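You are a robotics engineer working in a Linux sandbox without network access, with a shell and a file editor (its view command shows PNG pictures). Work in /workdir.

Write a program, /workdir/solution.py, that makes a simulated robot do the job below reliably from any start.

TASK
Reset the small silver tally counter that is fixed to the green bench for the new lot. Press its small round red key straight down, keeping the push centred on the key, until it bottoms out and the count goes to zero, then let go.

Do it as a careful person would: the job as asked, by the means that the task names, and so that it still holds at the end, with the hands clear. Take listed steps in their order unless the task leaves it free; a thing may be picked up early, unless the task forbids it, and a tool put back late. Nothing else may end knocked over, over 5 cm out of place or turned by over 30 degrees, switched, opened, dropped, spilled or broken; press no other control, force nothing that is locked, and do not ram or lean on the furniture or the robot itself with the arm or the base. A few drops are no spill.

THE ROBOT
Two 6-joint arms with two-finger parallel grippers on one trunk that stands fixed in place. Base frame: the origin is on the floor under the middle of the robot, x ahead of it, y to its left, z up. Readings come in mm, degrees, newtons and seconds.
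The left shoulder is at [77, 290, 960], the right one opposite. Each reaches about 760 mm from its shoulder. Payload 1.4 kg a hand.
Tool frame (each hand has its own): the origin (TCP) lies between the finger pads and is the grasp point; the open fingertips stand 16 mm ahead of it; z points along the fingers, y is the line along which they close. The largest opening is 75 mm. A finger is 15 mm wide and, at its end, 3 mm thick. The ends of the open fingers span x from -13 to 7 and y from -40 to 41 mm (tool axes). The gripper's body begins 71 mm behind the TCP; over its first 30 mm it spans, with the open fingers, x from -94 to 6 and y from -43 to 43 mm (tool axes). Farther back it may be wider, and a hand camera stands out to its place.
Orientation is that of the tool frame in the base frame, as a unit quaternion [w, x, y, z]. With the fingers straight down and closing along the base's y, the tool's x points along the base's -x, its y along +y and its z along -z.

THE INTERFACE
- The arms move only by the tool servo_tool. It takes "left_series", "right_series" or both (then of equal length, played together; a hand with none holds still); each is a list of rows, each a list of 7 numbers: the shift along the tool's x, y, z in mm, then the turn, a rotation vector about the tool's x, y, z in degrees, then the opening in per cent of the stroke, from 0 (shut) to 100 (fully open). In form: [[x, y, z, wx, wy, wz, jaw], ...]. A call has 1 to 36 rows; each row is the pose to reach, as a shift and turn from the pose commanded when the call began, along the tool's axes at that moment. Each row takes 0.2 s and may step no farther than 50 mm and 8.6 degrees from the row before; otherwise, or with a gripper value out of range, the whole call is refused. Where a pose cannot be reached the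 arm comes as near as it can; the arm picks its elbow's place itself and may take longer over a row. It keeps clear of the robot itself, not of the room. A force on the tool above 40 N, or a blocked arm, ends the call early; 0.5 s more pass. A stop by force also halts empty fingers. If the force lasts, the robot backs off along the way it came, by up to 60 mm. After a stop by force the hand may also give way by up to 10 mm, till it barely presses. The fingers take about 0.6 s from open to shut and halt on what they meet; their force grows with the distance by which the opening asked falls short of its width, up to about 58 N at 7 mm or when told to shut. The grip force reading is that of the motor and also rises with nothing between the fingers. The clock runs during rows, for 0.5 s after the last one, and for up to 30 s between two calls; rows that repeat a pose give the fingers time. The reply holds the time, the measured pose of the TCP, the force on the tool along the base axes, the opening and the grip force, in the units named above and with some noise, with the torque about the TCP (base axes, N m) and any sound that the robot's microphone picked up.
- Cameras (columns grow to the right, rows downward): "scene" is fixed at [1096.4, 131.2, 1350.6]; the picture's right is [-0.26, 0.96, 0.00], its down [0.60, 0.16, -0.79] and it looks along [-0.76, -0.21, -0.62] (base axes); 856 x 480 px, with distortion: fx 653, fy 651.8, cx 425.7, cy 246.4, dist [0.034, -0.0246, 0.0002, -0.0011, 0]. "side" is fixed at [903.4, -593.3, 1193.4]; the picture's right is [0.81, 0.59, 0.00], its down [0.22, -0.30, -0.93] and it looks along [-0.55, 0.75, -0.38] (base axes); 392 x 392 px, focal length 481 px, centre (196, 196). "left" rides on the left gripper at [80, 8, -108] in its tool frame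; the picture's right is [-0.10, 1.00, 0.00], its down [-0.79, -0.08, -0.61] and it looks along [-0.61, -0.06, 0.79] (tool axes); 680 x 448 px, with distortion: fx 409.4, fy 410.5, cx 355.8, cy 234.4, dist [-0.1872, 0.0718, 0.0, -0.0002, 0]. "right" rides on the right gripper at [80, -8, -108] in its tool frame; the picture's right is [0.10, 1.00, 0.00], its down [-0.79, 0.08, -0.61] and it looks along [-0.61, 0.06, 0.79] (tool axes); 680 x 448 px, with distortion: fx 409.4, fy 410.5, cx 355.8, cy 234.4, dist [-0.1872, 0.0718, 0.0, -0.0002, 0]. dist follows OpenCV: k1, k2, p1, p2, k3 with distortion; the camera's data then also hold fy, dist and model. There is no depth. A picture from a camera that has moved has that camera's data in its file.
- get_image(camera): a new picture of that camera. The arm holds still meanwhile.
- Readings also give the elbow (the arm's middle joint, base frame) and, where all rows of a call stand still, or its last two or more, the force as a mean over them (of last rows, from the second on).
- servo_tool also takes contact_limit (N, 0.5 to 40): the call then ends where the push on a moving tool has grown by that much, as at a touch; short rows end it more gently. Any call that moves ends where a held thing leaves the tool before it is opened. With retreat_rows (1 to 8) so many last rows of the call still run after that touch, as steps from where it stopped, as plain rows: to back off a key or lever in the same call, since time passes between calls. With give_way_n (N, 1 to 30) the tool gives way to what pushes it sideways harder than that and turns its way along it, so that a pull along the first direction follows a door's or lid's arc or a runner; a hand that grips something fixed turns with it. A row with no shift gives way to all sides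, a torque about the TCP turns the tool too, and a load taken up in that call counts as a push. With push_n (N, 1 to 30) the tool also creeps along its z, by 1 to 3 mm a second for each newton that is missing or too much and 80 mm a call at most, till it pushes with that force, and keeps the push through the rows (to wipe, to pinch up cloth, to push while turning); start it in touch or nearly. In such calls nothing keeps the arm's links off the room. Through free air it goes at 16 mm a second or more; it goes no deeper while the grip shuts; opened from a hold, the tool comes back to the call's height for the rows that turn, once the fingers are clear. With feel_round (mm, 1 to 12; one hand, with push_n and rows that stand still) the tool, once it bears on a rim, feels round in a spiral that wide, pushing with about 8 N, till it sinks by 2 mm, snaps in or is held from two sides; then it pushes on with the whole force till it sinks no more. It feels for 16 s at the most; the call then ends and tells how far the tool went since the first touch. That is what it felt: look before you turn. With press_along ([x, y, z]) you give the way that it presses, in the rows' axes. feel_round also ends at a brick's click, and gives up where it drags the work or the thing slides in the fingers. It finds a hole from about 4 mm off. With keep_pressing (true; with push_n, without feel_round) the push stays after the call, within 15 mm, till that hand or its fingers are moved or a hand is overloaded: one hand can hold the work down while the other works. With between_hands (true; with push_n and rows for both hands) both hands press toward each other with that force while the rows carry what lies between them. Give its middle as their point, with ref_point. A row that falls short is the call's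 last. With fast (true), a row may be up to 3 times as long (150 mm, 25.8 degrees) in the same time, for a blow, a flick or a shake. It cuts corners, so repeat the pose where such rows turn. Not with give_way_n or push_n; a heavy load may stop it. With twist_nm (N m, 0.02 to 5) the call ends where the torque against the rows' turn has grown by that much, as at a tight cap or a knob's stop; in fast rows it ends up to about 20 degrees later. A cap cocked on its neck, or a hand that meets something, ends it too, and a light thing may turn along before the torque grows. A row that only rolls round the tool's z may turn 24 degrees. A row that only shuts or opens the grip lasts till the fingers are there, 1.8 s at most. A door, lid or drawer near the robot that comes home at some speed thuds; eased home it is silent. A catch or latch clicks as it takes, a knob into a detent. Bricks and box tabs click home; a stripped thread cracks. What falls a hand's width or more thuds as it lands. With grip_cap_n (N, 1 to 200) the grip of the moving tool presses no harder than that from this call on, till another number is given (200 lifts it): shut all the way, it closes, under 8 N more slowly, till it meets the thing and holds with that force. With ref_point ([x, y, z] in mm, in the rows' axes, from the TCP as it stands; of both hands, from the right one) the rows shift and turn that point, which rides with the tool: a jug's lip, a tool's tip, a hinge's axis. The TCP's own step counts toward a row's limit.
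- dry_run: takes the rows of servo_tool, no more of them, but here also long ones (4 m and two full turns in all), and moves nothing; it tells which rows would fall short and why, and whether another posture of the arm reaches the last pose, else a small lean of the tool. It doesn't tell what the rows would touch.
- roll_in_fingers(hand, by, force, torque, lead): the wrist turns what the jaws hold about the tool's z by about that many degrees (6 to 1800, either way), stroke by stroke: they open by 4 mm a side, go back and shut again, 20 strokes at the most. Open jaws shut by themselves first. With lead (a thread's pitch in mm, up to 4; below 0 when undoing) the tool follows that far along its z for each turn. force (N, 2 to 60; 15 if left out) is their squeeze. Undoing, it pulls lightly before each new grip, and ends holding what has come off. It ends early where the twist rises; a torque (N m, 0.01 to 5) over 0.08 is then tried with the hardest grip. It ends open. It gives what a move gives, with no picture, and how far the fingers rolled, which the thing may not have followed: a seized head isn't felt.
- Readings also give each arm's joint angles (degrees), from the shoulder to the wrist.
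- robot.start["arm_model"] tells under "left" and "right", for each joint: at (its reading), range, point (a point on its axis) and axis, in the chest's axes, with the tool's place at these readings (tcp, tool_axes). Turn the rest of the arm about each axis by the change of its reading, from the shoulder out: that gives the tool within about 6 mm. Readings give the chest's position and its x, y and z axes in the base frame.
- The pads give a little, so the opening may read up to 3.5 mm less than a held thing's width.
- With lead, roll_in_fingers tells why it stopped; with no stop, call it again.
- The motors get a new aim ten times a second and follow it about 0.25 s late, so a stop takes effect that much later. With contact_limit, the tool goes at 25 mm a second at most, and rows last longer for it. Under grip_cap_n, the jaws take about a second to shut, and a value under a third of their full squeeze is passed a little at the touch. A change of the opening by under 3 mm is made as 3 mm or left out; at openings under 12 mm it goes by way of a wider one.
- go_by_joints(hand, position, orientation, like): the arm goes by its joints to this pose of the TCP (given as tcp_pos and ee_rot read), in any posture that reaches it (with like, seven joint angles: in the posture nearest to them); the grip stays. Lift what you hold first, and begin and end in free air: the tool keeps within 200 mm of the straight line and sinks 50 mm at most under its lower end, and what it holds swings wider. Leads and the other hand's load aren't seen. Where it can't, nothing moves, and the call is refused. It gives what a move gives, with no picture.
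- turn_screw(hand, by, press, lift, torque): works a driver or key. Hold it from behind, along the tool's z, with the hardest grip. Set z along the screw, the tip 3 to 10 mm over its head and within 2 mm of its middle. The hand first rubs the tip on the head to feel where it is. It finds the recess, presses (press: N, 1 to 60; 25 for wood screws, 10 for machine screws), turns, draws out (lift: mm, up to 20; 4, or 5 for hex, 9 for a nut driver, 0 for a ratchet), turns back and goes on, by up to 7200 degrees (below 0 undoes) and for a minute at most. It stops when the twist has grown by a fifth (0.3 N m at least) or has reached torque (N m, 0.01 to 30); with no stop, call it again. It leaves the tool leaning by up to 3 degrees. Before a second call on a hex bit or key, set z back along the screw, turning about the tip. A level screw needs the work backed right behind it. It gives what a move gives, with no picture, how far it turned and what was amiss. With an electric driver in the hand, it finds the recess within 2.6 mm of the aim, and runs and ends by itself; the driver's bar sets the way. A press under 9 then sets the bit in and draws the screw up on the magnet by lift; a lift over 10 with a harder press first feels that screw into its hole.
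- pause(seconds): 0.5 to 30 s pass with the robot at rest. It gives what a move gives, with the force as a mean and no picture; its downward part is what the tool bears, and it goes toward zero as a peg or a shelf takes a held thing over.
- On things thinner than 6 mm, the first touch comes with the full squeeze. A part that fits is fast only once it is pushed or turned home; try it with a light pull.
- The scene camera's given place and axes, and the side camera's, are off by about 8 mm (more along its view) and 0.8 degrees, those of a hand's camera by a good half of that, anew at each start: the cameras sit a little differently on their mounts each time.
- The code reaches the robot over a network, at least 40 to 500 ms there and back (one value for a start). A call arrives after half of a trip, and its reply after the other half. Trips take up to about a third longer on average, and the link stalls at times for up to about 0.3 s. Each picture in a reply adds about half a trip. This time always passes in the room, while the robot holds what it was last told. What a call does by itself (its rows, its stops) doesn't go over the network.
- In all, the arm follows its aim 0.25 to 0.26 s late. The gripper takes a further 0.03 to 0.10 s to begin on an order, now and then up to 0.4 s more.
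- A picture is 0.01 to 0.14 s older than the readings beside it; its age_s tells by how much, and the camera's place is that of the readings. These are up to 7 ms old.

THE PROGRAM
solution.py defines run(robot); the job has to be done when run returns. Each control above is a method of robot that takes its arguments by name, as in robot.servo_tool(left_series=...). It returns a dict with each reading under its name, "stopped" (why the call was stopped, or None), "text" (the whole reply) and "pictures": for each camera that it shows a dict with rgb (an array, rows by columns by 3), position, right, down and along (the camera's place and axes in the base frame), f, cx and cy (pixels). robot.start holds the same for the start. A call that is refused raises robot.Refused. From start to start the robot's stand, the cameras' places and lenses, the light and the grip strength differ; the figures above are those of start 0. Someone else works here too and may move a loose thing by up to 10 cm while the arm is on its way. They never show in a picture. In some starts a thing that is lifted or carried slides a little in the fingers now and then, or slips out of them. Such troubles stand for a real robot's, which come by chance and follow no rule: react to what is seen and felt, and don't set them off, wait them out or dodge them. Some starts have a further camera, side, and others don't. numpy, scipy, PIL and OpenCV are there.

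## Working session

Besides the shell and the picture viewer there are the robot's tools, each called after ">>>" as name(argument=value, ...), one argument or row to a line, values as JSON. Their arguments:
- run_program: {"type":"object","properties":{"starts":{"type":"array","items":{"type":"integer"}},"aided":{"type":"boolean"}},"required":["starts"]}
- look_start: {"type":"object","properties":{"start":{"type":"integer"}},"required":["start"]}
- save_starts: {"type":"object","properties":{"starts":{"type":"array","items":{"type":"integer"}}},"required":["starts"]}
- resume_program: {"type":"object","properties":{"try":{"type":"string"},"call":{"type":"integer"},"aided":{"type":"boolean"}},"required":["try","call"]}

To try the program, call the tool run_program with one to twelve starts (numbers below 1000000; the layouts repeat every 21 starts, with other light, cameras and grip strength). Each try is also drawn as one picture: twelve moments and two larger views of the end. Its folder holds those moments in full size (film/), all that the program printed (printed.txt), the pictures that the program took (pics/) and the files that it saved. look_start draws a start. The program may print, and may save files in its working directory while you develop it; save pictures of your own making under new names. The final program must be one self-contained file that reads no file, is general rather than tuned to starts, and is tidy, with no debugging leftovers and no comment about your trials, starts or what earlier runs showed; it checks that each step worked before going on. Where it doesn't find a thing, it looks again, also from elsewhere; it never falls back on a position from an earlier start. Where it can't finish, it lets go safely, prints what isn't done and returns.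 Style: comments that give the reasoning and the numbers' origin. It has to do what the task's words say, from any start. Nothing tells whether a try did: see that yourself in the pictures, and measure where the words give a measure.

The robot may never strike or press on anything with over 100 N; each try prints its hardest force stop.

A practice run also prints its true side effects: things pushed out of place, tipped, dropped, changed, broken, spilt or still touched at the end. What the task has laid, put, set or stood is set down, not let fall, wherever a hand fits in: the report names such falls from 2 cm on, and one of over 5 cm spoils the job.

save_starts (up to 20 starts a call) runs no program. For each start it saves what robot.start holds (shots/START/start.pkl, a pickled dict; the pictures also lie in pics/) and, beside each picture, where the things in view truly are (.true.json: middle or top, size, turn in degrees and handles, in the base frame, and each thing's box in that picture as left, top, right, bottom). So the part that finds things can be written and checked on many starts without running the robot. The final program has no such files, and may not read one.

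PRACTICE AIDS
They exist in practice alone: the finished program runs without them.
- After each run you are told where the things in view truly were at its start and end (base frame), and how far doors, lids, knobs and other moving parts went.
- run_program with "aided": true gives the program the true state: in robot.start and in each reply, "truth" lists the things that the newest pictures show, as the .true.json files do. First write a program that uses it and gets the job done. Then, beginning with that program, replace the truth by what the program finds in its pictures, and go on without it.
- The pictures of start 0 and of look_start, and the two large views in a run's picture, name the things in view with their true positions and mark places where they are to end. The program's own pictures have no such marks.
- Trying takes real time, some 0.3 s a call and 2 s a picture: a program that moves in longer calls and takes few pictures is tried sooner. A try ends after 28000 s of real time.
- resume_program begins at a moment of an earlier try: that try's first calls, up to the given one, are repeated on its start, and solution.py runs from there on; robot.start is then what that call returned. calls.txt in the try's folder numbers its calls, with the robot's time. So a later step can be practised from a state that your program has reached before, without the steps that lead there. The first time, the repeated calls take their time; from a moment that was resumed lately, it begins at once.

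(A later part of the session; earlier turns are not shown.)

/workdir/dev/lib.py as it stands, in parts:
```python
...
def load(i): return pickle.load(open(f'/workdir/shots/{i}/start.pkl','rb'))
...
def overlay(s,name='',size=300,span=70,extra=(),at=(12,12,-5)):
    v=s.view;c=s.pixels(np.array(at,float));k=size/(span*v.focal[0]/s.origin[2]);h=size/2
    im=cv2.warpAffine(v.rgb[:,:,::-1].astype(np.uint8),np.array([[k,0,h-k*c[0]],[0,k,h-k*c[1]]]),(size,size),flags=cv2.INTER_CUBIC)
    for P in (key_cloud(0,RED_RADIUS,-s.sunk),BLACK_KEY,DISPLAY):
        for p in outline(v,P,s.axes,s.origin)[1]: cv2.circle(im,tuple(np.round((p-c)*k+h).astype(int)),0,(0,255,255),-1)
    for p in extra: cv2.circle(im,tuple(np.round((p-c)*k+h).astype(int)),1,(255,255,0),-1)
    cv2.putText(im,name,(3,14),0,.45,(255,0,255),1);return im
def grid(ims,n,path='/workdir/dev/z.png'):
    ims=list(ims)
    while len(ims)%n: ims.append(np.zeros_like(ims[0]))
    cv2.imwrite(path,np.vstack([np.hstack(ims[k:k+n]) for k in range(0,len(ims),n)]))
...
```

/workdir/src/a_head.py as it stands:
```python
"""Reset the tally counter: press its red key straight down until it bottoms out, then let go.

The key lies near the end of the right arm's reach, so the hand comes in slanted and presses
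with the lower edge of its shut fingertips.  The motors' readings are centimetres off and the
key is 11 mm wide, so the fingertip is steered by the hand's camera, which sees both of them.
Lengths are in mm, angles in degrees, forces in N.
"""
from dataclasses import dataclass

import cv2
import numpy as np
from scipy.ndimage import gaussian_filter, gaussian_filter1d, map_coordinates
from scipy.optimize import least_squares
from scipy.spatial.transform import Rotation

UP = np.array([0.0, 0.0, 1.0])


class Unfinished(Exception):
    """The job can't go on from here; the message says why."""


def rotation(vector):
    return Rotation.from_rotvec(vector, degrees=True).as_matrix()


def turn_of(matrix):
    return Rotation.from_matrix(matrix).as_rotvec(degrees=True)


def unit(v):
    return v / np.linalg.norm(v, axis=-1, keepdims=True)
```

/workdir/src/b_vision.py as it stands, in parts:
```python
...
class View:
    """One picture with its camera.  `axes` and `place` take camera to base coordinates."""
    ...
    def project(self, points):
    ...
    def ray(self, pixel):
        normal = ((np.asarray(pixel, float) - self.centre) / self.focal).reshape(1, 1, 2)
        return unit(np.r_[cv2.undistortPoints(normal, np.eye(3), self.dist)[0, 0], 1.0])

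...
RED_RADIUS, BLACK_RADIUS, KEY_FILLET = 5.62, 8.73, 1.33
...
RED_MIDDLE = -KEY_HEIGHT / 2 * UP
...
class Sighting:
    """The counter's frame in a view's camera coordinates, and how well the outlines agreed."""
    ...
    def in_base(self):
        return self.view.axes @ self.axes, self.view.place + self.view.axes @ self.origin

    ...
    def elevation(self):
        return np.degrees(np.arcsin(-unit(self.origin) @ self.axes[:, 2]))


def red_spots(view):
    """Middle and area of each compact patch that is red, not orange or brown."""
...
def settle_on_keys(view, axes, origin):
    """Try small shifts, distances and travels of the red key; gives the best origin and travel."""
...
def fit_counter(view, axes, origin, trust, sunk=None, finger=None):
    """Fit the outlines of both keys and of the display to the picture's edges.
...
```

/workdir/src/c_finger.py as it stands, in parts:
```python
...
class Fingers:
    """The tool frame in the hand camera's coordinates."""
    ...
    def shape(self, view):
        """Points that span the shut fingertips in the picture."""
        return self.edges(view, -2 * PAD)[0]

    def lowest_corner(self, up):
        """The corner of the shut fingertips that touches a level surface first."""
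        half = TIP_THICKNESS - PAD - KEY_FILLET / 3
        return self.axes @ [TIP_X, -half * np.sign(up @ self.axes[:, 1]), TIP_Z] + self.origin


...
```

>>> run_program(
  starts=[1,7,10,15],
  aided=true,
)

```text
start 1: the program ran to its end; ended at 175 s after 209 calls; force stops 0; side effects: none; picture: runs/013_start1/film.png
truly, at the start (base frame, mm): zero key middle [737.0, -34.0, 824.0], slid to -0.0 (shut 0.0, open 5.0)
truly, at the end (base frame, mm): zero key middle [737.0, -34.0, 824.0], slid to -0.0 (shut 0.0, open 5.0)
truly, parts that move: zero key slides from 0 (shut) to 5 (open) mm: -0 at the start, -0 to 5 on the way, -0 at the end; count key slides from 0 (shut) to 5 (open) mm: -0 at the start, -0 to -0 on the way, -0 at the end; top drawer slides from 0 (shut) to 380 (open) mm: 0 at the start, 0 to 0 on the way, 0 at the end; kitchen scale tare button slides from 0 (shut) to 2 (open) mm: -0 at the start, -0 to -0 on the way, -0 at the end; small spray bottle trigger turns from 0 (shut) to 20 (open) degrees: -0 at the start, -0 to -0 on the way, -0 at the end; middle drawer slides from 0 (shut) to 380 (open) mm: 0 at the start, 0 to 0 on the way, 0 at the end
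.  0.8 0. ] el 12 rot [-2.2 -2.   4.1] q [72.4 41.1  5.1 91. ] lead [ 1.11 -0.56  0.21  0.23] Fz 0.4
77 nudge off [ 2.73 -0.25  7.47] sunk -0.02 [-0.0, -0.0] agr [1.   0.73 0.  ] el 9 rot [-2.3 -1.2  4.1] q [73.  41.   4.3 90.9] lead [ 0.88 -0.46  0.24 -0.23] Fz -0.4
78 nudge off [0.96 0.11 5.08] sunk 0.01 [-0.0, -0.0] agr [0.92 0.64 0.  ] el 9 rot [-2.3 -1.2  4.2] q [73.1 41.   4.6 90.6] lead [ 0.91 -0.46  0.49 -0.08] Fz 1.3
79 nudge off [-0.22 -0.16  2.82] sunk -0.02 [-0.0, -0.0] agr [0.99 0.67 0.  ] el 8 rot [-2.3 -1.   4.2] q [73.2 41.2  4.7 90.7] lead [ 1.06 -0.66  0.41 -0.16] Fz 0.7
80 nudge off [1.38 0.48 2.38] sunk 0.05 [-0.0, -0.0] agr [0.97 0.64 0.  ] el 7 rot [-2.4 -1.1  4.2] q [73.4 41.3  3.6 90.7] lead [ 1.21 -0.76  0.47 -0.15] Fz 0.6
81 nudge off [-0.61  0.05  0.21] sunk -0.01 [-0.0, -0.0] agr [0.87 0.74 0.  ] el 6 rot [-2.7 -0.6  4.1] q [73.6 41.   4.4 90.7] lead [ 1.02 -0.46  0.1  -0.1 ] Fz 2.3
82 press off [-0.74  0.03  0.15] sunk -0.09 [-0.0, -0.0] agr [0.79 0.76 0.  ] el 6 rot [-2.8 -0.4  4.1] q [73.7 41.   4.5 90.7] lead [1.68 0.03 1.79 0.11] Fz 2.5
83 press off [-0.26 -0.17 -3.02] sunk 2.79 [2.7, -0.0] agr [0.92 0.75 0.  ] el 6 rot [-2.2 -1.8  4.2] q [73.7 41.5  4.1 90.7] lead [2.44 0.02 3.99 0.31] Fz 3.7
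84 press off [-0.28 -0.18 -4.85] sunk 4.47 [4.5, -0.0] agr [0.92 0.75 0.  ] el 6 rot [-2.3 -1.4  4.2] q [74.7 39.5  6.  90.8] lead [2.2  2.5  3.84 0.42] Fz 4.4
85 press off [-0.67 -0.14 -5.4 ] sunk 4.86 [5.0, -0.0] agr [0.86 0.81 0.  ] el 5 rot [-2.7 -0.6  4.2] q [74.4 40.7  4.7 90.8] lead [3.25 1.79 6.88 0.63] Fz 8.4
86 press off [-0.31 -0.14 -5.49] sunk 4.87 [5.0, -0.0] agr [0.9  0.79 0.  ] el 4 rot [-2.7 -0.4  4.2] q [74.2 41.5  4.  90.8] lead [4.21 1.47 9.36 0.84] Fz 8.3
87 press off [-0.31 -0.16 -5.45] sunk 4.94 [5.0, -0.0] agr [0.86 0.72 0.  ] el 5 rot [-2.7 -0.8  4.1] q [74.2 41.5  4.4 90.9] lead [ 4.97  1.96 10.74  0.94] Fz 8.4
force 9.0
88 rise off [1.88 0.27 9.59] sunk 0.05 [-0.0, -0.0] agr [1.   0.79 0.  ] el 10 rot [-2.3 -1.8  4.2] q [72.2 42.3  3.5 90.8] lead [-1.09 -0.8   0.9   0.1 ] Fz -2.0
89 rise off [ 1.86 -0.1  17.09] sunk 0.04 [-0.0, -0.0] agr [0.99 0.82 0.  ] el 13 rot [-2.3 -1.9  3.9] q [71.  43.3  3.3 90.8] lead [-0.78 -1.    0.2   0.  ] Fz -1.1
90 <gene off [-106.33  -37.94   98.68] sunk -0.00 [-0.0, -0.0] agr [1. 1. 1.] el 34 rot [-1.  -1.6  3.9] q [48.2 53.7 36.4 90.3] lead [-0.57  0.01  0.33 -0.51] Fz 2.3
digits [0.86 0.83 0.84 0.85]
The counter is reset: its key bottomed out and came up, and it shows 0000.

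start 7: the program ran to its end; ended at 87 s after 115 calls; force stops 0; side effects: none; picture: runs/013_start7/film.png
truly, at the start (base frame, mm): zero key middle [737.0, -34.0, 824.0], slid to -0.0 (shut 0.0, open 5.0)
truly, at the end (base frame, mm): zero key middle [737.0, -34.0, 824.0], slid to -0.0 (shut 0.0, open 5.0)
truly, parts that move: zero key slides from 0 (shut) to 5 (open) mm: -0 at the start, -0 to 5 on the way, -0 at the end; count key slides from 0 (shut) to 5 (open) mm: -0 at the start, -0 to -0 on the way, -0 at the end; top drawer slides from 0 (shut) to 380 (open) mm: 0 at the start, 0 to 0 on the way, 0 at the end; kitchen scale tare button slides from 0 (shut) to 2 (open) mm: -0 at the start, -0 to -0 on the way, -0 at the end; small spray bottle trigger turns from 0 (shut) to 20 (open) degrees: -0 at the start, -0 to -0 on the way, -0 at the end; middle drawer slides from 0 (shut) to 380 (open) mm: 0 at the start, 0 to 0 on the way, 0 at the end
.  ] el 9 rot [-2.4  0.7  1.4] q [73.4 41.4  1.6 90.1] lead [ 1.   -0.66 -0.02 -0.04] Fz -0.2
36 nudge off [ 0.99  0.1  14.64] sunk -0.05 [-0.0, -0.0] agr [1.   0.63 0.  ] el 8 rot [-2.6  1.   1.4] q [73.8 41.3  1.5 90.1] lead [ 1.14 -0.56 -0.58  0.06] Fz 1.8
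37 nudge off [ 2.47  0.27 10.58] sunk 0.06 [-0.0, -0.0] agr [0.93 0.63 0.  ] el 8 rot [-2.4  0.   1.3] q [74.3 41.3  1.  90.1] lead [ 1.14 -0.56 -0.49  0.15] Fz 0.7
38 nudge off [ 0.29 -0.66  6.23] sunk 0.08 [-0.0, -0.0] agr [0.99 0.79 0.  ] el 7 rot [-2.5  0.1  1.3] q [74.5 41.3  1.6 90.1] lead [ 1.12 -0.56  0.04  0.13] Fz 1.6
39 nudge off [2.45 0.29 5.98] sunk 0.09 [-0.0, -0.0] agr [0.96 0.72 0.  ] el 6 rot [-2.5  0.4  1.4] q [74.9 41.1  0.4 90. ] lead [ 1.11 -0.36  0.43  0.11] Fz 0.7
40 nudge off [-0.32 -0.1   0.08] sunk -0.11 [-0.0, -0.0] agr [0.88 0.76 0.  ] el 4 rot [-2.3  0.3  1.4] q [75.2 40.9  1.5 89.9] lead [ 0.85 -0.16 -0.05  0.16] Fz -0.6
41 press off [-0.83 -0.23 -1.99] sunk 1.71 [1.8, -0.0] agr [0.77 0.77 0.  ] el 4 rot [-2.4 -0.   1.5] q [74.9 42.3  0.2 90. ] lead [ 1.92 -1.06  3.09  0.24] Fz 1.5
42 press off [-0.81 -0.28 -2.54] sunk 2.25 [2.3, -0.0] agr [0.89 0.79 0.  ] el 4 rot [-2.4  0.   1.4] q [75.1 42.   0.6 90.1] lead [ 2.48 -0.27  4.53  0.34] Fz 3.2
43 press off [-1.17 -0.55 -5.32] sunk 4.85 [4.9, -0.0] agr [0.84 0.86 0.  ] el 3 rot [-2.6  0.2  1.5] q [75.7 40.8  2.1 90.2] lead [2.65 1.42 4.86 0.43] Fz 3.9
44 press off [-1.08 -0.53 -5.4 ] sunk 4.84 [5.0, -0.0] agr [0.91 0.87 0.  ] el 3 rot [-2.6  0.6  1.4] q [75.5 41.3  1.7 90.3] lead [3.61 1.41 7.08 0.52] Fz 6.8
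45 press off [-1.16 -0.55 -5.51] sunk 4.84 [5.0, -0.0] agr [0.89 0.89 0.  ] el 3 rot [-2.7  0.7  1.4] q [75.6 41.3  1.9 90.3] lead [4.28 1.91 8.71 0.71] Fz 8.5
force 7.5
46 rise off [-0.25 -0.31  6.73] sunk 0.15 [-0.0, -0.0] agr [1.   0.75 0.  ] el 7 rot [-2.4 -0.3  1.4] q [74.5 40.8  2.2 90.1] lead [-1.58  0.5  -0.3   0.2 ] Fz -3.3
47 rise off [ 0.37 -0.22 10.41] sunk 0.11 [-0.0, -0.0] agr [0.99 0.63 0.  ] el 9 rot [-2.1 -0.4  1.3] q [73.8 41.5  2.  90. ] lead [-1.11 -0.7   0.2   0.1 ] Fz -2.7
48 rise off [-0.66 -0.58 15.6 ] sunk 0.03 [-0.0, -0.0] agr [0.99 0.67 0.  ] el 9 rot [-2.6  0.7  1.4] q [72.9 42.2  1.8 90. ] lead [-0.91 -0.7   0.2   0.  ] Fz -2.6
49 <gene off [-98.2  -33.32 103.14] sunk -0.00 [-0.0, -0.0] agr [1. 1. 1.] el 35 rot [-2.3  0.2  1.4] q [51.7 48.4 38.  89.9] lead [-0.6  -0.61  1.07  0.1 ] Fz 1.9
digits [0.84 0.81 0.78 0.84]
The counter is reset: its key bottomed out and came up, and it shows 0000.

start 10: the program ran to its end; ended at 102 s after 105 calls; force stops 0; side effects: none; picture: runs/013_start10/film.png
truly, at the start (base frame, mm): zero key middle [737.0, -34.0, 824.0], slid to -0.0 (shut 0.0, open 5.0)
truly, at the end (base frame, mm): zero key middle [737.0, -34.0, 824.0], slid to -0.0 (shut 0.0, open 5.0)
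truly, parts that move: zero key slides from 0 (shut) to 5 (open) mm: -0 at the start, -0 to 5 on the way, -0 at the end; count key slides from 0 (shut) to 5 (open) mm: -0 at the start, -0 to -0 on the way, -0 at the end; top drawer slides from 0 (shut) to 380 (open) mm: 0 at the start, 0 to 0 on the way, 0 at the end; kitchen scale tare button slides from 0 (shut) to 2 (open) mm: -0 at the start, -0 to -0 on the way, -0 at the end; small spray bottle trigger turns from 0 (shut) to 20 (open) degrees: -0 at the start, -0 to -0 on the way, -0 at the end; middle drawer slides from 0 (shut) to 380 (open) mm: 0 at the start, 0 to 0 on the way, 0 at the end
76 0.  ] el 5 rot [-1.8  2.4  2.1] q [73.8 40.4  5.2 90.8] lead [ 0.67  0.14 -0.83  0.23] Fz 2.3
30 nudge off [2.16 0.05 7.49] sunk 0.01 [-0.0, -0.0] agr [0.93 0.76 0.  ] el 5 rot [-1.8  2.4  2. ] q [74.  40.4  4.4 90.8] lead [ 0.8   0.14 -0.26  0.12] Fz 1.5
31 nudge off [ 0.38 -0.51  2.16] sunk -0.03 [-0.0, -0.0] agr [0.82 0.83 0.  ] el 4 rot [-1.7  2.1  2.1] q [74.3 40.4  4.9 90.9] lead [ 0.63  0.14  0.24 -0.1 ] Fz 0.5
32 nudge off [-0.37 -0.68  0.08] sunk -0.00 [-0.0, -0.0] agr [0.79 0.96 0.  ] el 3 rot [-1.6  2.1  2.1] q [74.4 40.7  4.8 90.8] lead [ 0.84 -0.16  0.27 -0.25] Fz 1.8
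33 press off [-0.51 -0.69 -0.79] sunk 0.69 [0.7, -0.0] agr [0.77 0.97 0.  ] el 3 rot [-1.7  2.2  2.1] q [74.6 40.2  5.4 90.7] lead [ 1.41  0.84  1.49 -0.01] Fz 1.7
34 press off [-0.77 -0.77 -2.25] sunk 1.94 [2.0, -0.0] agr [0.78 0.95 0.  ] el 2 rot [-1.9  2.3  2.2] q [74.7 40.5  5.2 90.7] lead [2.07 1.03 3.51 0.14] Fz 4.1
35 press off [-0.94 -0.83 -4.48] sunk 4.02 [4.1, -0.0] agr [0.77 0.99 0.  ] el 1 rot [-1.9  2.2  2.2] q [74.9 40.5  5.1 90.8] lead [2.64 1.53 5.44 0.19] Fz 4.5
36 press off [-1.35 -0.89 -5.41] sunk 4.92 [5.0, -0.0] agr [0.91 0.99 0.  ] el 1 rot [-1.9  1.9  2.3] q [74.9 40.9  4.6 90.9] lead [3.4  1.62 7.75 0.25] Fz 5.1
37 press off [-1.28 -0.9  -5.49] sunk 4.92 [5.0, -0.0] agr [0.94 0.97 0.  ] el 1 rot [-1.9  2.   2.2] q [75.  41.2  4.3 90.9] lead [4.07 1.82 9.86 0.4 ] Fz 6.9
38 press off [-1.19 -0.87 -5.56] sunk 4.94 [5.0, -0.0] agr [1.   0.98 0.  ] el 1 rot [-2.1  2.2  2.3] q [75.2 40.6  5.3 91. ] lead [ 4.63  2.91 10.67  0.46] Fz 9.0
force 9.0
39 rise off [ 2.45  0.26 12.35] sunk 0.12 [-0.0, -0.0] agr [0.99 0.73 0.  ] el 7 rot [-1.8  1.8  2.2] q [73.5 40.5  4.6 90.8] lead [-1.3  0.1  0.7  0.2] Fz -2.5
40 rise off [ 2.18  0.22 12.21] sunk 0.07 [-0.0, -0.0] agr [0.96 0.71 0.  ] el 7 rot [-1.7  1.8  2.2] q [73.5 40.5  4.6 90.8] lead [-1.36  0.    0.    0.  ] Fz -0.4
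41 rise off [ 2.29  0.21 13.43] sunk 0.04 [-0.0, -0.0] agr [1.   0.68 0.  ] el 8 rot [-1.7  1.9  2.2] q [73.3 40.4  4.9 90.8] lead [-1.17  0.1  -0.3   0.  ] Fz -2.1
42 rise off [ 3.28  0.57 16.3 ] sunk -0.09 [-0.0, -0.0] agr [0.99 0.6  0.  ] el 8 rot [-1.7  2.7  2.2] q [73.3 40.3  4.6 90.8] lead [-1.17  0.1   0.3   0.  ] Fz -2.3
43 <gene off [-96.83 -31.19 108.61] sunk -0.00 [-0.0, -0.0] agr [0.98 1.   1.  ] el 35 rot [-1.6  2.6  1.7] q [50.8 49.  38.4 89.7] lead [-1.12  0.44  0.19  0.09] Fz 1.6
digits [0.86 0.84 0.83 0.85]
The counter is reset: its key bottomed out and came up, and it shows 0000.

start 15: the program ran to its end; ended at 50 s after 52 calls; force stops 0; side effects: none; picture: runs/013_start15/film.png
truly, at the start (base frame, mm): zero key middle [737.0, -34.0, 824.0], slid to -0.0 (shut 0.0, open 5.0)
truly, at the end (base frame, mm): zero key middle [737.0, -34.0, 824.0], slid to -0.0 (shut 0.0, open 5.0)
truly, parts that move: zero key slides from 0 (shut) to 5 (open) mm: -0 at the start, -0 to 5 on the way, -0 at the end; count key slides from 0 (shut) to 5 (open) mm: -0 at the start, -0 to -0 on the way, -0 at the end; kitchen scale tare button slides from 0 (shut) to 2 (open) mm: -0 at the start, -0 to -0 on the way, -0 at the end; top drawer slides from 0 (shut) to 380 (open) mm: 0 at the start, 0 to 0 on the way, 0 at the end; small spray bottle trigger turns from 0 (shut) to 20 (open) degrees: -0 at the start, -0 to -0 on the way, -0 at the end; middle drawer slides from 0 (shut) to 380 (open) mm: 0 at the start, 0 to 0 on the way, 0 at the end
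   0.73 0.  ] el 13 rot [ 5.2 -5.2 -0.3] q [70.2 40.7  3.5 90.2] lead [ 0.87 -0.16 -0.14  0.11] Fz 1.4
9 nudge off [1.95 2.67 9.5 ] sunk -0.04 [-0.0, -0.0] agr [0.97 0.68 0.  ] el 11 rot [ 5.3 -5.3 -0.3] q [70.9 40.6  2.9 89.5] lead [ 0.69 -0.06 -0.29 -0.22] Fz 0.0
10 nudge off [-0.04  1.57  6.72] sunk -0.03 [-0.0, -0.0] agr [0.97 0.66 0.  ] el 11 rot [ 5.1 -5.4 -0.2] q [71.  40.5  3.6 89.8] lead [ 0.77  0.04 -0.09  0.25] Fz 1.1
11 nudge off [1.06 1.53 6.81] sunk -0.07 [-0.0, -0.0] agr [0.99 0.68 0.  ] el 10 rot [ 5.2 -5.1 -0.2] q [71.1 40.5  3.3 90.3] lead [ 1.01  0.04 -0.42  0.03] Fz 0.6
12 nudge off [1.05 1.42 1.45] sunk 0.27 [-0.0, -0.0] agr [1.   0.66 0.  ] el 10 rot [ 5.5 -6.6 -0.5] q [71.6 40.6  3.1 90.2] lead [ 0.77 -0.06 -0.22  0.49] Fz 1.1
13 nudge off [-0.06 -0.1   2.28] sunk 0.09 [-0.0, -0.0] agr [1.   0.63 0.  ] el 9 rot [ 5.2 -5.5 -0.3] q [71.4 40.   4.3 90.6] lead [-0.63  0.54 -0.39  0.31] Fz -0.7
14 nudge off [ 0.25  0.05 -0.59] sunk 0.35 [0.2, -0.0] agr [1.   0.73 0.  ] el 9 rot [ 5.4 -6.2 -0.3] q [71.9 39.9  3.8 90.6] lead [ 0.49  0.64 -0.16  0.26] Fz 0.7
15 press off [ 0.78  0.22 -1.65] sunk 1.30 [1.1, -0.0] agr [0.98 0.77 0.  ] el 8 rot [ 5.2 -5.9 -0.3] q [71.9 40.4  3.2 90.7] lead [1.24 0.61 2.13 0.23] Fz 2.0
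16 press off [ 0.45  0.12 -2.58] sunk 2.15 [2.1, -0.0] agr [1.   0.77 0.  ] el 8 rot [ 5.2 -5.7 -0.4] q [72.1 40.4  3.2 90.7] lead [1.79 1.08 3.82 0.29] Fz 3.1
17 press off [ 0.14 -0.01 -5.52] sunk 4.95 [5.0, -0.0] agr [0.9  0.86 0.  ] el 6 rot [ 5.2 -5.4 -0.4] q [72.3 40.6  3.  91. ] lead [2.34 1.36 5.72 0.06] Fz 3.8
18 press off [ 0.2   0.   -5.65] sunk 4.94 [5.0, -0.0] agr [1.   0.85 0.  ] el 6 rot [ 5.2 -5.3 -0.3] q [71.9 41.8  2.  90.9] lead [3.49 0.63 8.42 0.21] Fz 5.1
19 press off [-0.11 -0.15 -5.61] sunk 5.01 [5.0, -0.0] agr [0.92 0.87 0.  ] el 6 rot [ 5.1 -5.3 -0.4] q [72.3 41.1  2.9 90.9] lead [3.84 1.8  9.22 0.27] Fz 6.4
force 7.5
20 rise off [1.65 0.18 1.36] sunk 0.31 [-0.0, -0.0] agr [1.   0.66 0.  ] el 10 rot [ 5.5 -6.9 -0.4] q [71.6 40.   3.6 91. ] lead [-2.18  1.1  -0.7  -0.1 ] Fz -2.5
21 rise off [ 4.14  0.93 16.78] sunk 0.03 [-0.0, -0.0] agr [0.96 0.66 0.  ] el 13 rot [ 5.1 -5.3 -0.3] q [70.1 40.5  3.1 91. ] lead [-0.73 -0.5   0.5   0.  ] Fz -2.1
22 <gene off [-114.79  -49.44   98.21] sunk 0.00 [-0.0, -0.0] agr [1. 1. 1.] el 35 rot [ 4.9 -5.4 -1.5] q [49.9 45.8 43.4 89.9] lead [-1.11  0.68 -0.36 -0.11] Fz -3.1
digits [0.86 0.83 0.83 0.84]
The counter is reset: its key bottomed out and came up, and it shows 0000.
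```

```bash
cd /workdir && sed -e 's/rot \[[^]]*\]//' -e 's/ Fz.*//' runs/013_start1/printed.txt | cut -c1-170 | head -84
```

```text
fingers [-2.97 -2.62 -5.93 -0.55  0.24 -0.09  0.12  0.14] 0.9117647058823529
5 searc off [-98.16 -21.76  93.47] sunk -0.01 [-0.0, -0.0] agr [1. 1. 1.] el 34  q [53.  46.6 38.8 90.1] lead [ 0.79  0.1  -0.29 -0.1 ]
6 appro off [-64.97 -18.07  61.19] sunk -0.06 [-0.0, -0.0] agr [0.96 1.   0.97] el 31  q [61.7 39.  35.  90.1] lead [ 0.39  0.46 -0.81 -0.2 ]
7 appro off [-28.7   -7.63  35.47] sunk 0.05 [-0.0, -0.0] agr [0.95 0.97 1.  ] el 24  q [67.  39.7 20.9 90.1] lead [ 0.61  0.84 -1.05 -0.3 ]
8 appro off [-0.56  0.19 19.74] sunk 0.09 [-0.0, -0.0] agr [0.97 0.78 1.  ] el 15  q [71.3 40.9  7.1 90. ] lead [ 0.94 -0.06 -0.44 -0.3 ]
9 nudge off [ 0.35 -0.74 14.33] sunk 0.08 [-0.0, -0.0] agr [0.97 0.8  0.  ] el 13  q [72.  40.8  6.3 90.4] lead [ 0.9   0.04 -1.01  0.12]
10 nudge off [ 2.89 -0.33 10.15] sunk 0.03 [-0.0, -0.0] agr [0.92 0.78 0.  ] el 11  q [72.8 41.   4.3 90.3] lead [ 0.74 -0.16  0.07  0.2 ]
11 nudge off [ 2.2  -0.54  9.3 ] sunk 0.03 [-0.0, -0.0] agr [0.97 0.78 0.  ] el 11  q [72.8 41.   4.6 90.3] lead [ 0.92 -0.16  0.33 -0.35]
12 nudge off [-0.61 -0.62  3.98] sunk 0.00 [-0.0, -0.0] agr [0.99 0.68 0.  ] el 9  q [73.2 40.9  5.2 90. ] lead [ 0.76 -0.06 -0.21 -0.21]
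13 nudge off [1.76 0.13 7.2 ] sunk -0.04 [-0.0, -0.0] agr [0.95 0.74 0.  ] el 9  q [73.1 41.   4.2 89.9] lead [ 1.13 -0.16  0.08 -0.18]
14 nudge off [ 1.01 -0.12  4.16] sunk 0.06 [-0.0, -0.0] agr [0.99 0.65 0.  ] el 8  q [73.3 41.1  4.2 89.9] lead [ 1.14 -0.26  0.51 -0.18]
15 nudge off [-0.49 -0.37  0.19] sunk -0.02 [-0.0, -0.0] agr [0.88 0.66 0.  ] el 7  q [73.9 40.5  4.8 89.8] lead [ 0.78  0.34 -0.02 -0.12]
16 press off [-0.09 -0.5  -2.13] sunk 1.92 [1.8, -0.0] agr [0.95 0.67 0.  ] el 7  q [73.8 41.3  4.2 89.8] lead [1.64 0.03 2.36 0.1 ]
17 press off [-0.52 -0.6  -2.75] sunk 2.52 [2.4, -0.0] agr [0.95 0.7  0.  ] el 7  q [73.8 41.3  4.3 89.9] lead [2.4  0.51 4.   0.22]
18 press off [-0.86 -0.76 -5.11] sunk 4.67 [4.7, -0.0] agr [0.92 0.75 0.  ] el 5  q [73.8 42.   3.6 89.9] lead [3.15 0.29 6.45 0.44]
19 press off [-1.31 -0.78 -5.34] sunk 4.87 [5.0, -0.0] agr [0.94 0.72 0.  ] el 5  q [74.3 41.1  4.6 89.9] lead [3.41 1.68 7.21 0.66]
20 press off [-1.12 -0.79 -5.4 ] sunk 4.85 [5.0, -0.0] agr [0.88 0.73 0.  ] el 5  q [74.3 41.1  4.6 89.7] lead [4.17 2.16 8.97 1.08]
force 7.5
21 rise off [ 2.2  -0.21 10.54] sunk 0.00 [-0.0, -0.0] agr [0.95 0.76 0.  ] el 11  q [72.8 40.5  5.1 89.5] lead [-1.49  0.6  -0.5   0.2 ]
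22 rise off [ 1.81 -0.29 11.79] sunk 0.01 [-0.0, -0.0] agr [0.94 0.76 0.  ] el 12  q [72.5 40.6  5.3 89.4] lead [-1.41 -0.1  -0.2   0.1 ]
23 rise off [ 0.3  -0.78 10.12] sunk 0.06 [-0.0, -0.0] agr [1.   0.76 0.  ] el 11  q [72.4 40.9  5.6 89.3] lead [-1.3 -0.3 -0.3  0.1]
24 rise off [-1.08 -1.24 10.57] sunk 0.01 [-0.0, -0.0] agr [0.97 0.76 0.  ] el 12  q [72.1 41.1  6.2 89.3] lead [-1.14 -0.2  -0.6   0.  ]
This attempt failed: the fingertip didn't come clear of the key.
fingers [-2.67 -0.89 -4.8  -0.65  0.12 -0.43  0.27 -0.02] 0.9901960784313726
30 searc off [-86.46 -17.85 100.69] sunk 0.00 [-0.0, -0.0] agr [1. 1. 1.] el 36  q [55.3 41.4 39.9 90.1] lead [ 0.84 -0.02  0.    0.2 ]
31 appro off [-62.04 -21.16  67.99] sunk -0.11 [-0.0, -0.0] agr [1. 1. 1.] el 32  q [61.1 39.1 34.6 90.2] lead [ 0.86  0.36 -0.19  0.  ]
32 appro off [-29.45  -9.66  31.66] sunk 0.02 [-0.0, -0.0] agr [1.   0.98 1.  ] el 23  q [67.2 39.7 21.1 90.1] lead [ 0.6   0.84 -0.82 -0.31]
33 appro off [-0.6   0.74 20.48] sunk 0.10 [-0.0, -0.0] agr [0.96 0.78 1.  ] el 16  q [71.2 41.   7.1 89.9] lead [ 1.   -0.16 -0.31 -0.21]
34 nudge off [ 1.36  0.52 17.11] sunk 0.14 [-0.0, -0.0] agr [0.96 0.82 0.  ] el 14  q [71.9 40.9  5.8 90.4] lead [ 0.91 -0.06 -0.38  0.17]
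35 nudge off [ 1.77  0.76 13.32] sunk 0.05 [-0.0, -0.0] agr [1.   0.81 0.  ] el 12  q [72.4 41.   5.1 90.3] lead [ 1.01 -0.16 -0.22  0.56]
36 nudge off [ 0.86 -1.07  6.11] sunk -0.00 [-0.0, -0.0] agr [0.94 0.74 0.  ] el 9  q [72.9 41.1  4.9 90.9] lead [ 0.89 -0.26 -0.27  0.19]
37 nudge off [1.89 0.1  7.36] sunk -0.02 [-0.0, -0.0] agr [0.97 0.72 0.  ] el 9  q [73.  41.1  4.2 90.5] lead [ 1.13 -0.26  0.1  -0.05]
38 nudge off [1.04 0.3  4.8 ] sunk 0.09 [-0.0, -0.0] agr [1.   0.62 0.  ] el 8  q [73.1 41.2  4.3 90.8] lead [ 1.23 -0.36  0.44 -0.37]
39 nudge off [-1.59  0.54  0.29] sunk -0.04 [-0.0, -0.0] agr [0.92 0.75 0.  ] el 6  q [73.6 40.9  4.8 90.6] lead [ 0.96 -0.06  0.04 -0.1 ]
40 rise off [-1.87  0.24  1.47] sunk -0.03 [-0.0, -0.0] agr [0.95 0.68 0.  ] el 7  q [73.1 41.4  4.7 90.5] lead [-1.13 -0.5   0.1   0.1 ]
41 rise off [-0.61  0.37  3.58] sunk 0.05 [-0.0, -0.0] agr [0.99 0.65 0.  ] el 8  q [72.9 41.6  4.5 90.5] lead [-1.23 -0.2   0.2   0.  ]
42 rise off [-1.39  0.13  3.44] sunk 0.01 [-0.0, -0.0] agr [0.99 0.65 0.  ] el 8  q [72.6 41.9  4.5 90.5] lead [-1.06 -0.3   0.    0.  ]
43 rise off [-2.07  0.    4.28] sunk -0.03 [-0.0, -0.0] agr [0.97 0.66 0.  ] el 8  q [72.3 42.3  4.4 90.5] lead [-0.87 -0.4   0.1   0.  ]
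This attempt failed: the fingertip didn't come clear of the key.
fingers [-2.94  0.93 -4.86 -0.79  0.07 -0.43  0.23 -0.02] 0.9901960784313726
49 searc off [-88.38 -18.22  94.47] sunk -0.00 [-0.0, -0.0] agr [0.95 1.   1.  ] el 35  q [55.7 41.6 40.3 89.8] lead [ 1.21 -1.21  0.18 -0.01]
50 appro off [-64.34 -18.87  59.4 ] sunk -0.08 [-0.0, -0.0] agr [1.   1.   0.99] el 30  q [61.3 40.4 33.6 90.1] lead [ 1.02 -1.61  0.97  0.11]
51 appro off [-25.46  -8.19  44.2 ] sunk 0.06 [-0.0, -0.0] agr [0.95 0.94 1.  ] el 26  q [66.2 40.2 19.9 90.2] lead [ 1.8  -1.81  0.29 -0.09]
52 appro off [ 0.18  0.61 18.33] sunk 0.12 [-0.0, -0.0] agr [0.97 0.78 1.  ] el 15  q [72.  39.7  7.6 90.2] lead [ 1.37 -1.51 -0.19 -0.41]
53 nudge off [ 2.6   0.33 12.89] sunk 0.08 [-0.0, -0.0] agr [1.  0.8 0. ] el 13  q [73.5 38.2  7.4 90.7] lead [ 0.61 -0.01 -1.11  0.07]
54 nudge off [ 4.    0.83 11.63] sunk 0.04 [-0.0, -0.0] agr [0.97 0.81 0.  ] el 12  q [73.4 39.4  5.5 90.7] lead [ 1.06 -1.21  0.9   0.14]
55 nudge off [2.56 0.01 9.14] sunk 0.07 [-0.0, -0.0] agr [1.   0.79 0.  ] el 11  q [73.6 38.9  6.6 90.8] lead [ 0.93 -0.71  0.58  0.12]
56 nudge off [ 0.85 -0.7   5.48] sunk -0.00 [-0.0, -0.0] agr [0.92 0.78 0.  ] el 10  q [73.8 38.6  7.3 90.9] lead [ 0.91 -0.41  0.15 -0.03]
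57 nudge off [ 2.98 -0.09  6.22] sunk 0.02 [-0.0, -0.0] agr [0.97 0.78 0.  ] el 9  q [74.1 38.6  6.3 90.8] lead [ 0.93 -0.41  0.48 -0.27]
58 nudge off [-0.22 -1.05  1.7 ] sunk 0.04 [-0.0, -0.0] agr [0.99 0.65 0.  ] el 9  q [74.3 38.1  7.8 90.7] lead [ 0.69  0.09 -0.38 -0.32]
59 nudge off [-0.12 -0.11  1.02] sunk 0.04 [-0.0, -0.0] agr [0.95 0.64 0.  ] el 8  q [74.3 38.7  6.8 90.3] lead [ 0.84 -0.51  0.26 -0.14]
60 nudge off [1.62 0.39 3.01] sunk 0.02 [-0.0, -0.0] agr [0.99 0.68 0.  ] el 8  q [74.3 38.7  6.3 90.3] lead [ 1.08 -0.51  0.04 -0.15]
61 nudge off [-0.4  -0.06  0.1 ] sunk -0.01 [-0.0, -0.0] agr [0.77 0.67 0.  ] el 7  q [74.5 38.6  6.7 90.3] lead [ 0.91 -0.41  0.37 -0.12]
62 press off [-0.96 -0.07 -1.89] sunk 1.71 [1.9, -0.0] agr [0.92 0.7  0.  ] el 6  q [74.4 39.4  5.9 90.3] lead [ 1.77 -0.72  2.93  0.09]
This attempt failed: the counter was lost from view.
fingers [-2.96  0.54 -5.09 -0.65  0.1  -0.31  0.27 -0.01] 0.9901960784313726
71 searc off [-88.85 -18.17 102.6 ] sunk -0.00 [-0.0, -0.0] agr [0.98 1.   1.  ] el 36  q [54.6 42.3 39.9 90. ] lead [ 0.87 -0.5  -0.15 -0.1 ]
72 appro off [-64.88 -20.19  63.3 ] sunk -0.14 [-0.0, -0.0] agr [0.98 1.   1.  ] el 31  q [61.  40.1 34.3 89.9] lead [ 1.04 -0.64  0.14  0.  ]
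73 appro off [-28.38  -8.69  33.14] sunk 0.06 [-0.0, -0.0] agr [0.98 0.98 1.  ] el 23  q [67.4 39.2 21.2 90.2] lead [ 0.62  0.16 -0.99 -0.2 ]
74 appro off [-0.45  1.3  22.83] sunk 0.03 [-0.0, -0.0] agr [1.   0.85 1.  ] el 17  q [71.3 40.4  7.5 90. ] lead [ 0.92  0.14 -0.79 -0.21]
75 nudge off [ 2.9   1.39 21.05] sunk 0.10 [-0.0, -0.0] agr [1.   0.79 1.  ] el 15  q [71.7 40.9  5.3 90.5] lead [ 1.26 -0.36  0.09  0.32]
76 nudge off [ 1.82 -0.58 11.47] sunk 0.03 [-0.0, -0.0] agr [1.  0.8 0. ] el 12  q [72.4 41.1  5.1 91. ] lead [ 1.11 -0.56  0.21  0.23]
77 nudge off [ 2.73 -0.25  7.47] sunk -0.02 [-0.0, -0.0] agr [1.   0.73 0.  ] el 9  q [73.  41.   4.3 90.9] lead [ 0.88 -0.46  0.24 -0.23]
78 nudge off [0.96 0.11 5.08] sunk 0.01 [-0.0, -0.0] agr [0.92 0.64 0.  ] el 9  q [73.1 41.   4.6 90.6] lead [ 0.91 -0.46  0.49 -0.08]
79 nudge off [-0.22 -0.16  2.82] sunk -0.02 [-0.0, -0.0] agr [0.99 0.67 0.  ] el 8  q [73.2 41.2  4.7 90.7] lead [ 1.06 -0.66  0.41 -0.16]
80 nudge off [1.38 0.48 2.38] sunk 0.05 [-0.0, -0.0] agr [0.97 0.64 0.  ] el 7  q [73.4 41.3  3.6 90.7] lead [ 1.21 -0.76  0.47 -0.15]
81 nudge off [-0.61  0.05  0.21] sunk -0.01 [-0.0, -0.0] agr [0.87 0.74 0.  ] el 6  q [73.6 41.   4.4 90.7] lead [ 1.02 -0.46  0.1  -0.1 ]
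82 press off [-0.74  0.03  0.15] sunk -0.09 [-0.0, -0.0] agr [0.79 0.76 0.  ] el 6  q [73.7 41.   4.5 90.7] lead [1.68 0.03 1.79 0.11]
83 press off [-0.26 -0.17 -3.02] sunk 2.79 [2.7, -0.0] agr [0.92 0.75 0.  ] el 6  q [73.7 41.5  4.1 90.7] lead [2.44 0.02 3.99 0.31]
84 press off [-0.28 -0.18 -4.85] sunk 4.47 [4.5, -0.0] agr [0.92 0.75 0.  ] el 6  q [74.7 39.5  6.  90.8] lead [2.2  2.5  3.84 0.42]
85 press off [-0.67 -0.14 -5.4 ] sunk 4.86 [5.0, -0.0] agr [0.86 0.81 0.  ] el 5  q [74.4 40.7  4.7 90.8] lead [3.25 1.79 6.88 0.63]
86 press off [-0.31 -0.14 -5.49] sunk 4.87 [5.0, -0.0] agr [0.9  0.79 0.  ] el 4  q [74.2 41.5  4.  90.8] lead [4.21 1.47 9.36 0.84]
87 press off [-0.31 -0.16 -5.45] sunk 4.94 [5.0, -0.0] agr [0.86 0.72 0.  ] el 5  q [74.2 41.5  4.4 90.9] lead [ 4.97  1.96 10.74  0.94]
force 9.0
88 rise off [1.88 0.27 9.59] sunk 0.05 [-0.0, -0.0] agr [1.   0.79 0.  ] el 10  q [72.2 42.3  3.5 90.8] lead [-1.09 -0.8   0.9   0.1 ]
89 rise off [ 1.86 -0.1  17.09] sunk 0.04 [-0.0, -0.0] agr [0.99 0.82 0.  ] el 13  q [71.  43.3  3.3 90.8] lead [-0.78 -1.    0.2   0.  ]
90 <gene off [-106.33  -37.94   98.68] sunk -0.00 [-0.0, -0.0] agr [1. 1. 1.] el 34  q [48.2 53.7 36.4 90.3] lead [-0.57  0.01  0.33 -0.51]
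digits [0.86 0.83 0.84 0.85]
The counter is reset: its key bottomed out and came up, and it shows 0000.
```

View /workdir/runs/013_start10/film.png

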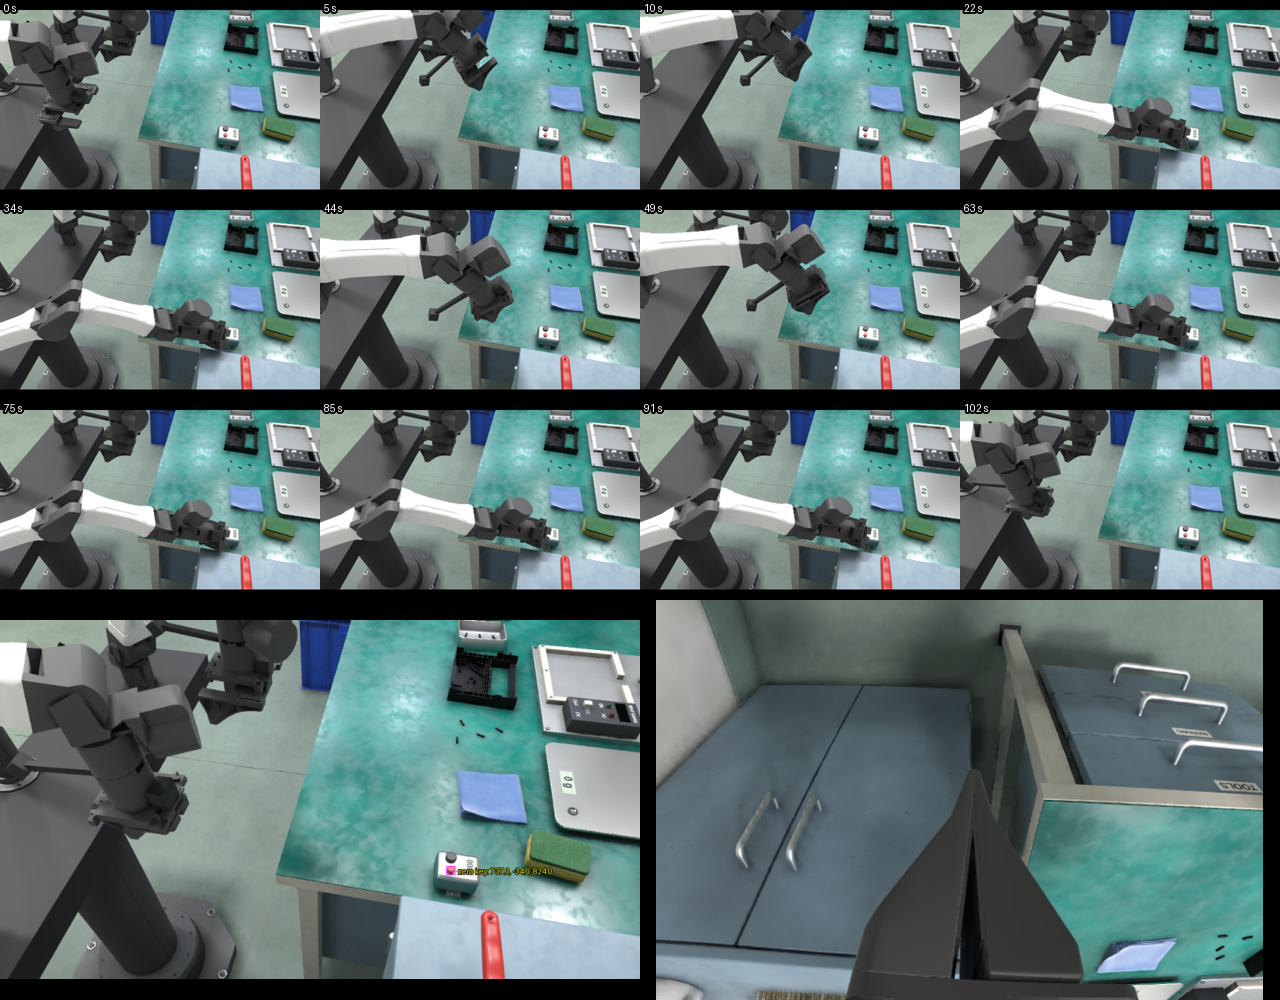

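```bash
cd /workdir && grep -n -B2 "failed" runs/013_start{7,10,15}/printed.txt | cut -c1-200; cat > dev/lost.py <<'EOF'
import sys;sys.path.insert(0,'/workdir/dev')
from lib import *
ims=[]
for run in sys.argv[1:]:
    L=pickle.load(open(f'runs/{run}/log.pkl','rb'));last=None;ax=None;seen=set()
    for i,e in enumerate(L):
        if 'F' in e:
            F=Fingers(*e['F']);key=tuple(F.lowest_corner(np.array([0,1,0.])).round(2))
            if key not in seen: seen.add(key);print(run,i,'tip',np.array(key))
            v=View(e['pic']);last=Sighting(v,*e['s'])
            if last.elevation()>14: ax=last.in_base()[0]
        elif e['tag'] in('nudge','press','rise','approach') :
            v=View(e['pic']);key=last.in_base()[1]
            axes, origin = v.axes.T @ ax, v.axes.T @ (key - v.place)
            middle = origin + axes @ RED_MIDDLE;expected = v.project(middle);size = 2 * RED_RADIUS * v.focal[0] / middle[2]
            spots = [s for s, area in red_spots(v) if np.linalg.norm(s - expected) < 3 * size and 0.15 < area / size ** 2 < 2]
            if spots:
                spot = min(spots, key=lambda s: np.linalg.norm(s - expected));origin = origin + v.ray(spot) * np.linalg.norm(middle) - middle
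            origin, sunk = settle_on_keys(v, axes, origin)
            s=fit_counter(v, axes, origin, 1.0, sunk, F.shape(v))
            print(run,i,len(spots),sunk,'%.2f'%s.sunk,e['travel'],np.array(s.agreement),'%.0f'%s.elevation())
            ims.append(overlay(s,f'{run} {i}',size=420,span=50,at=(0,10,-4)))
if ims: grid(ims[:9],3)
EOF
python3 dev/lost.py 013_start1 013_start7 013_start10
```

```text
runs/013_start7/printed.txt-21-23 rise off [-0.68  0.12 13.17] sunk -0.06 [-0.0, -0.0] agr [1.   0.63 0.  ] el 8 rot [-2.5  0.9  1.4] q [73.6 41.3  2.4 90.3] lead [-1.01 -0.8   0.5   0.  ] Fz -2.4
runs/013_start7/printed.txt-22-24 rise off [-0.64  0.28 13.37] sunk 0.07 [-0.0, -0.0] agr [1.   0.62 0.  ] el 8 rot [-2.5  0.8  1.4] q [73.5 41.4  2.3 90.2] lead [-1.09 -0.1   0.1   0.1 ] Fz -1.3
runs/013_start7/printed.txt:23:This attempt failed: the fingertip didn't come clear of the key.
--
runs/013_start10/printed.txt-13-16 rise off [-1.24 -1.48  3.58] sunk 0.08 [-0.0, -0.0] agr [0.9  0.77 0.  ] el 5 rot [-1.8  2.1  2.2] q [73.8 40.4  6.1 90.8] lead [-1.27  0.4  -0.9  -0.1 ] Fz 0.0
runs/013_start10/printed.txt-14-17 rise off [-0.97 -1.44  4.99] sunk -0.03 [-0.0, -0.0] agr [0.88 0.77 0.  ] el 5 rot [-1.8  2.3  2.2] q [73.8 40.3  6.2 90.9] lead [-1.16  0.1  -0.1  -0.1 ] Fz -3.2
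runs/013_start10/printed.txt:15:This attempt failed: the fingertip didn't come clear of the key.
013_start1 5 tip [ -4.62 -16.59 139.45]
013_start1 30 tip [ -4.65 -16.53 139.53]
013_start1 49 tip [ -4.64 -16.54 139.4 ]
013_start1 63 1 0.0 -0.55 [2.0, -0.0] [0.64 0.45 0.  ] 9
013_start1 64 1 0.0 -0.49 [2.0, -0.0] [0.68 0.45 0.  ] 9
013_start1 65 1 0.0 -0.46 [2.0, -0.0] [0.68 0.47 0.  ] 9
013_start1 71 tip [ -4.65 -16.55 139.56]
013_start7 5 tip [ -4.13 -20.55 151.05]
013_start7 31 tip [ -4.09 -20.59 151.44]
013_start10 5 tip [ -1.14 -14.71 132.08]
013_start10 23 tip [ -1.16 -14.69 132.04]
```

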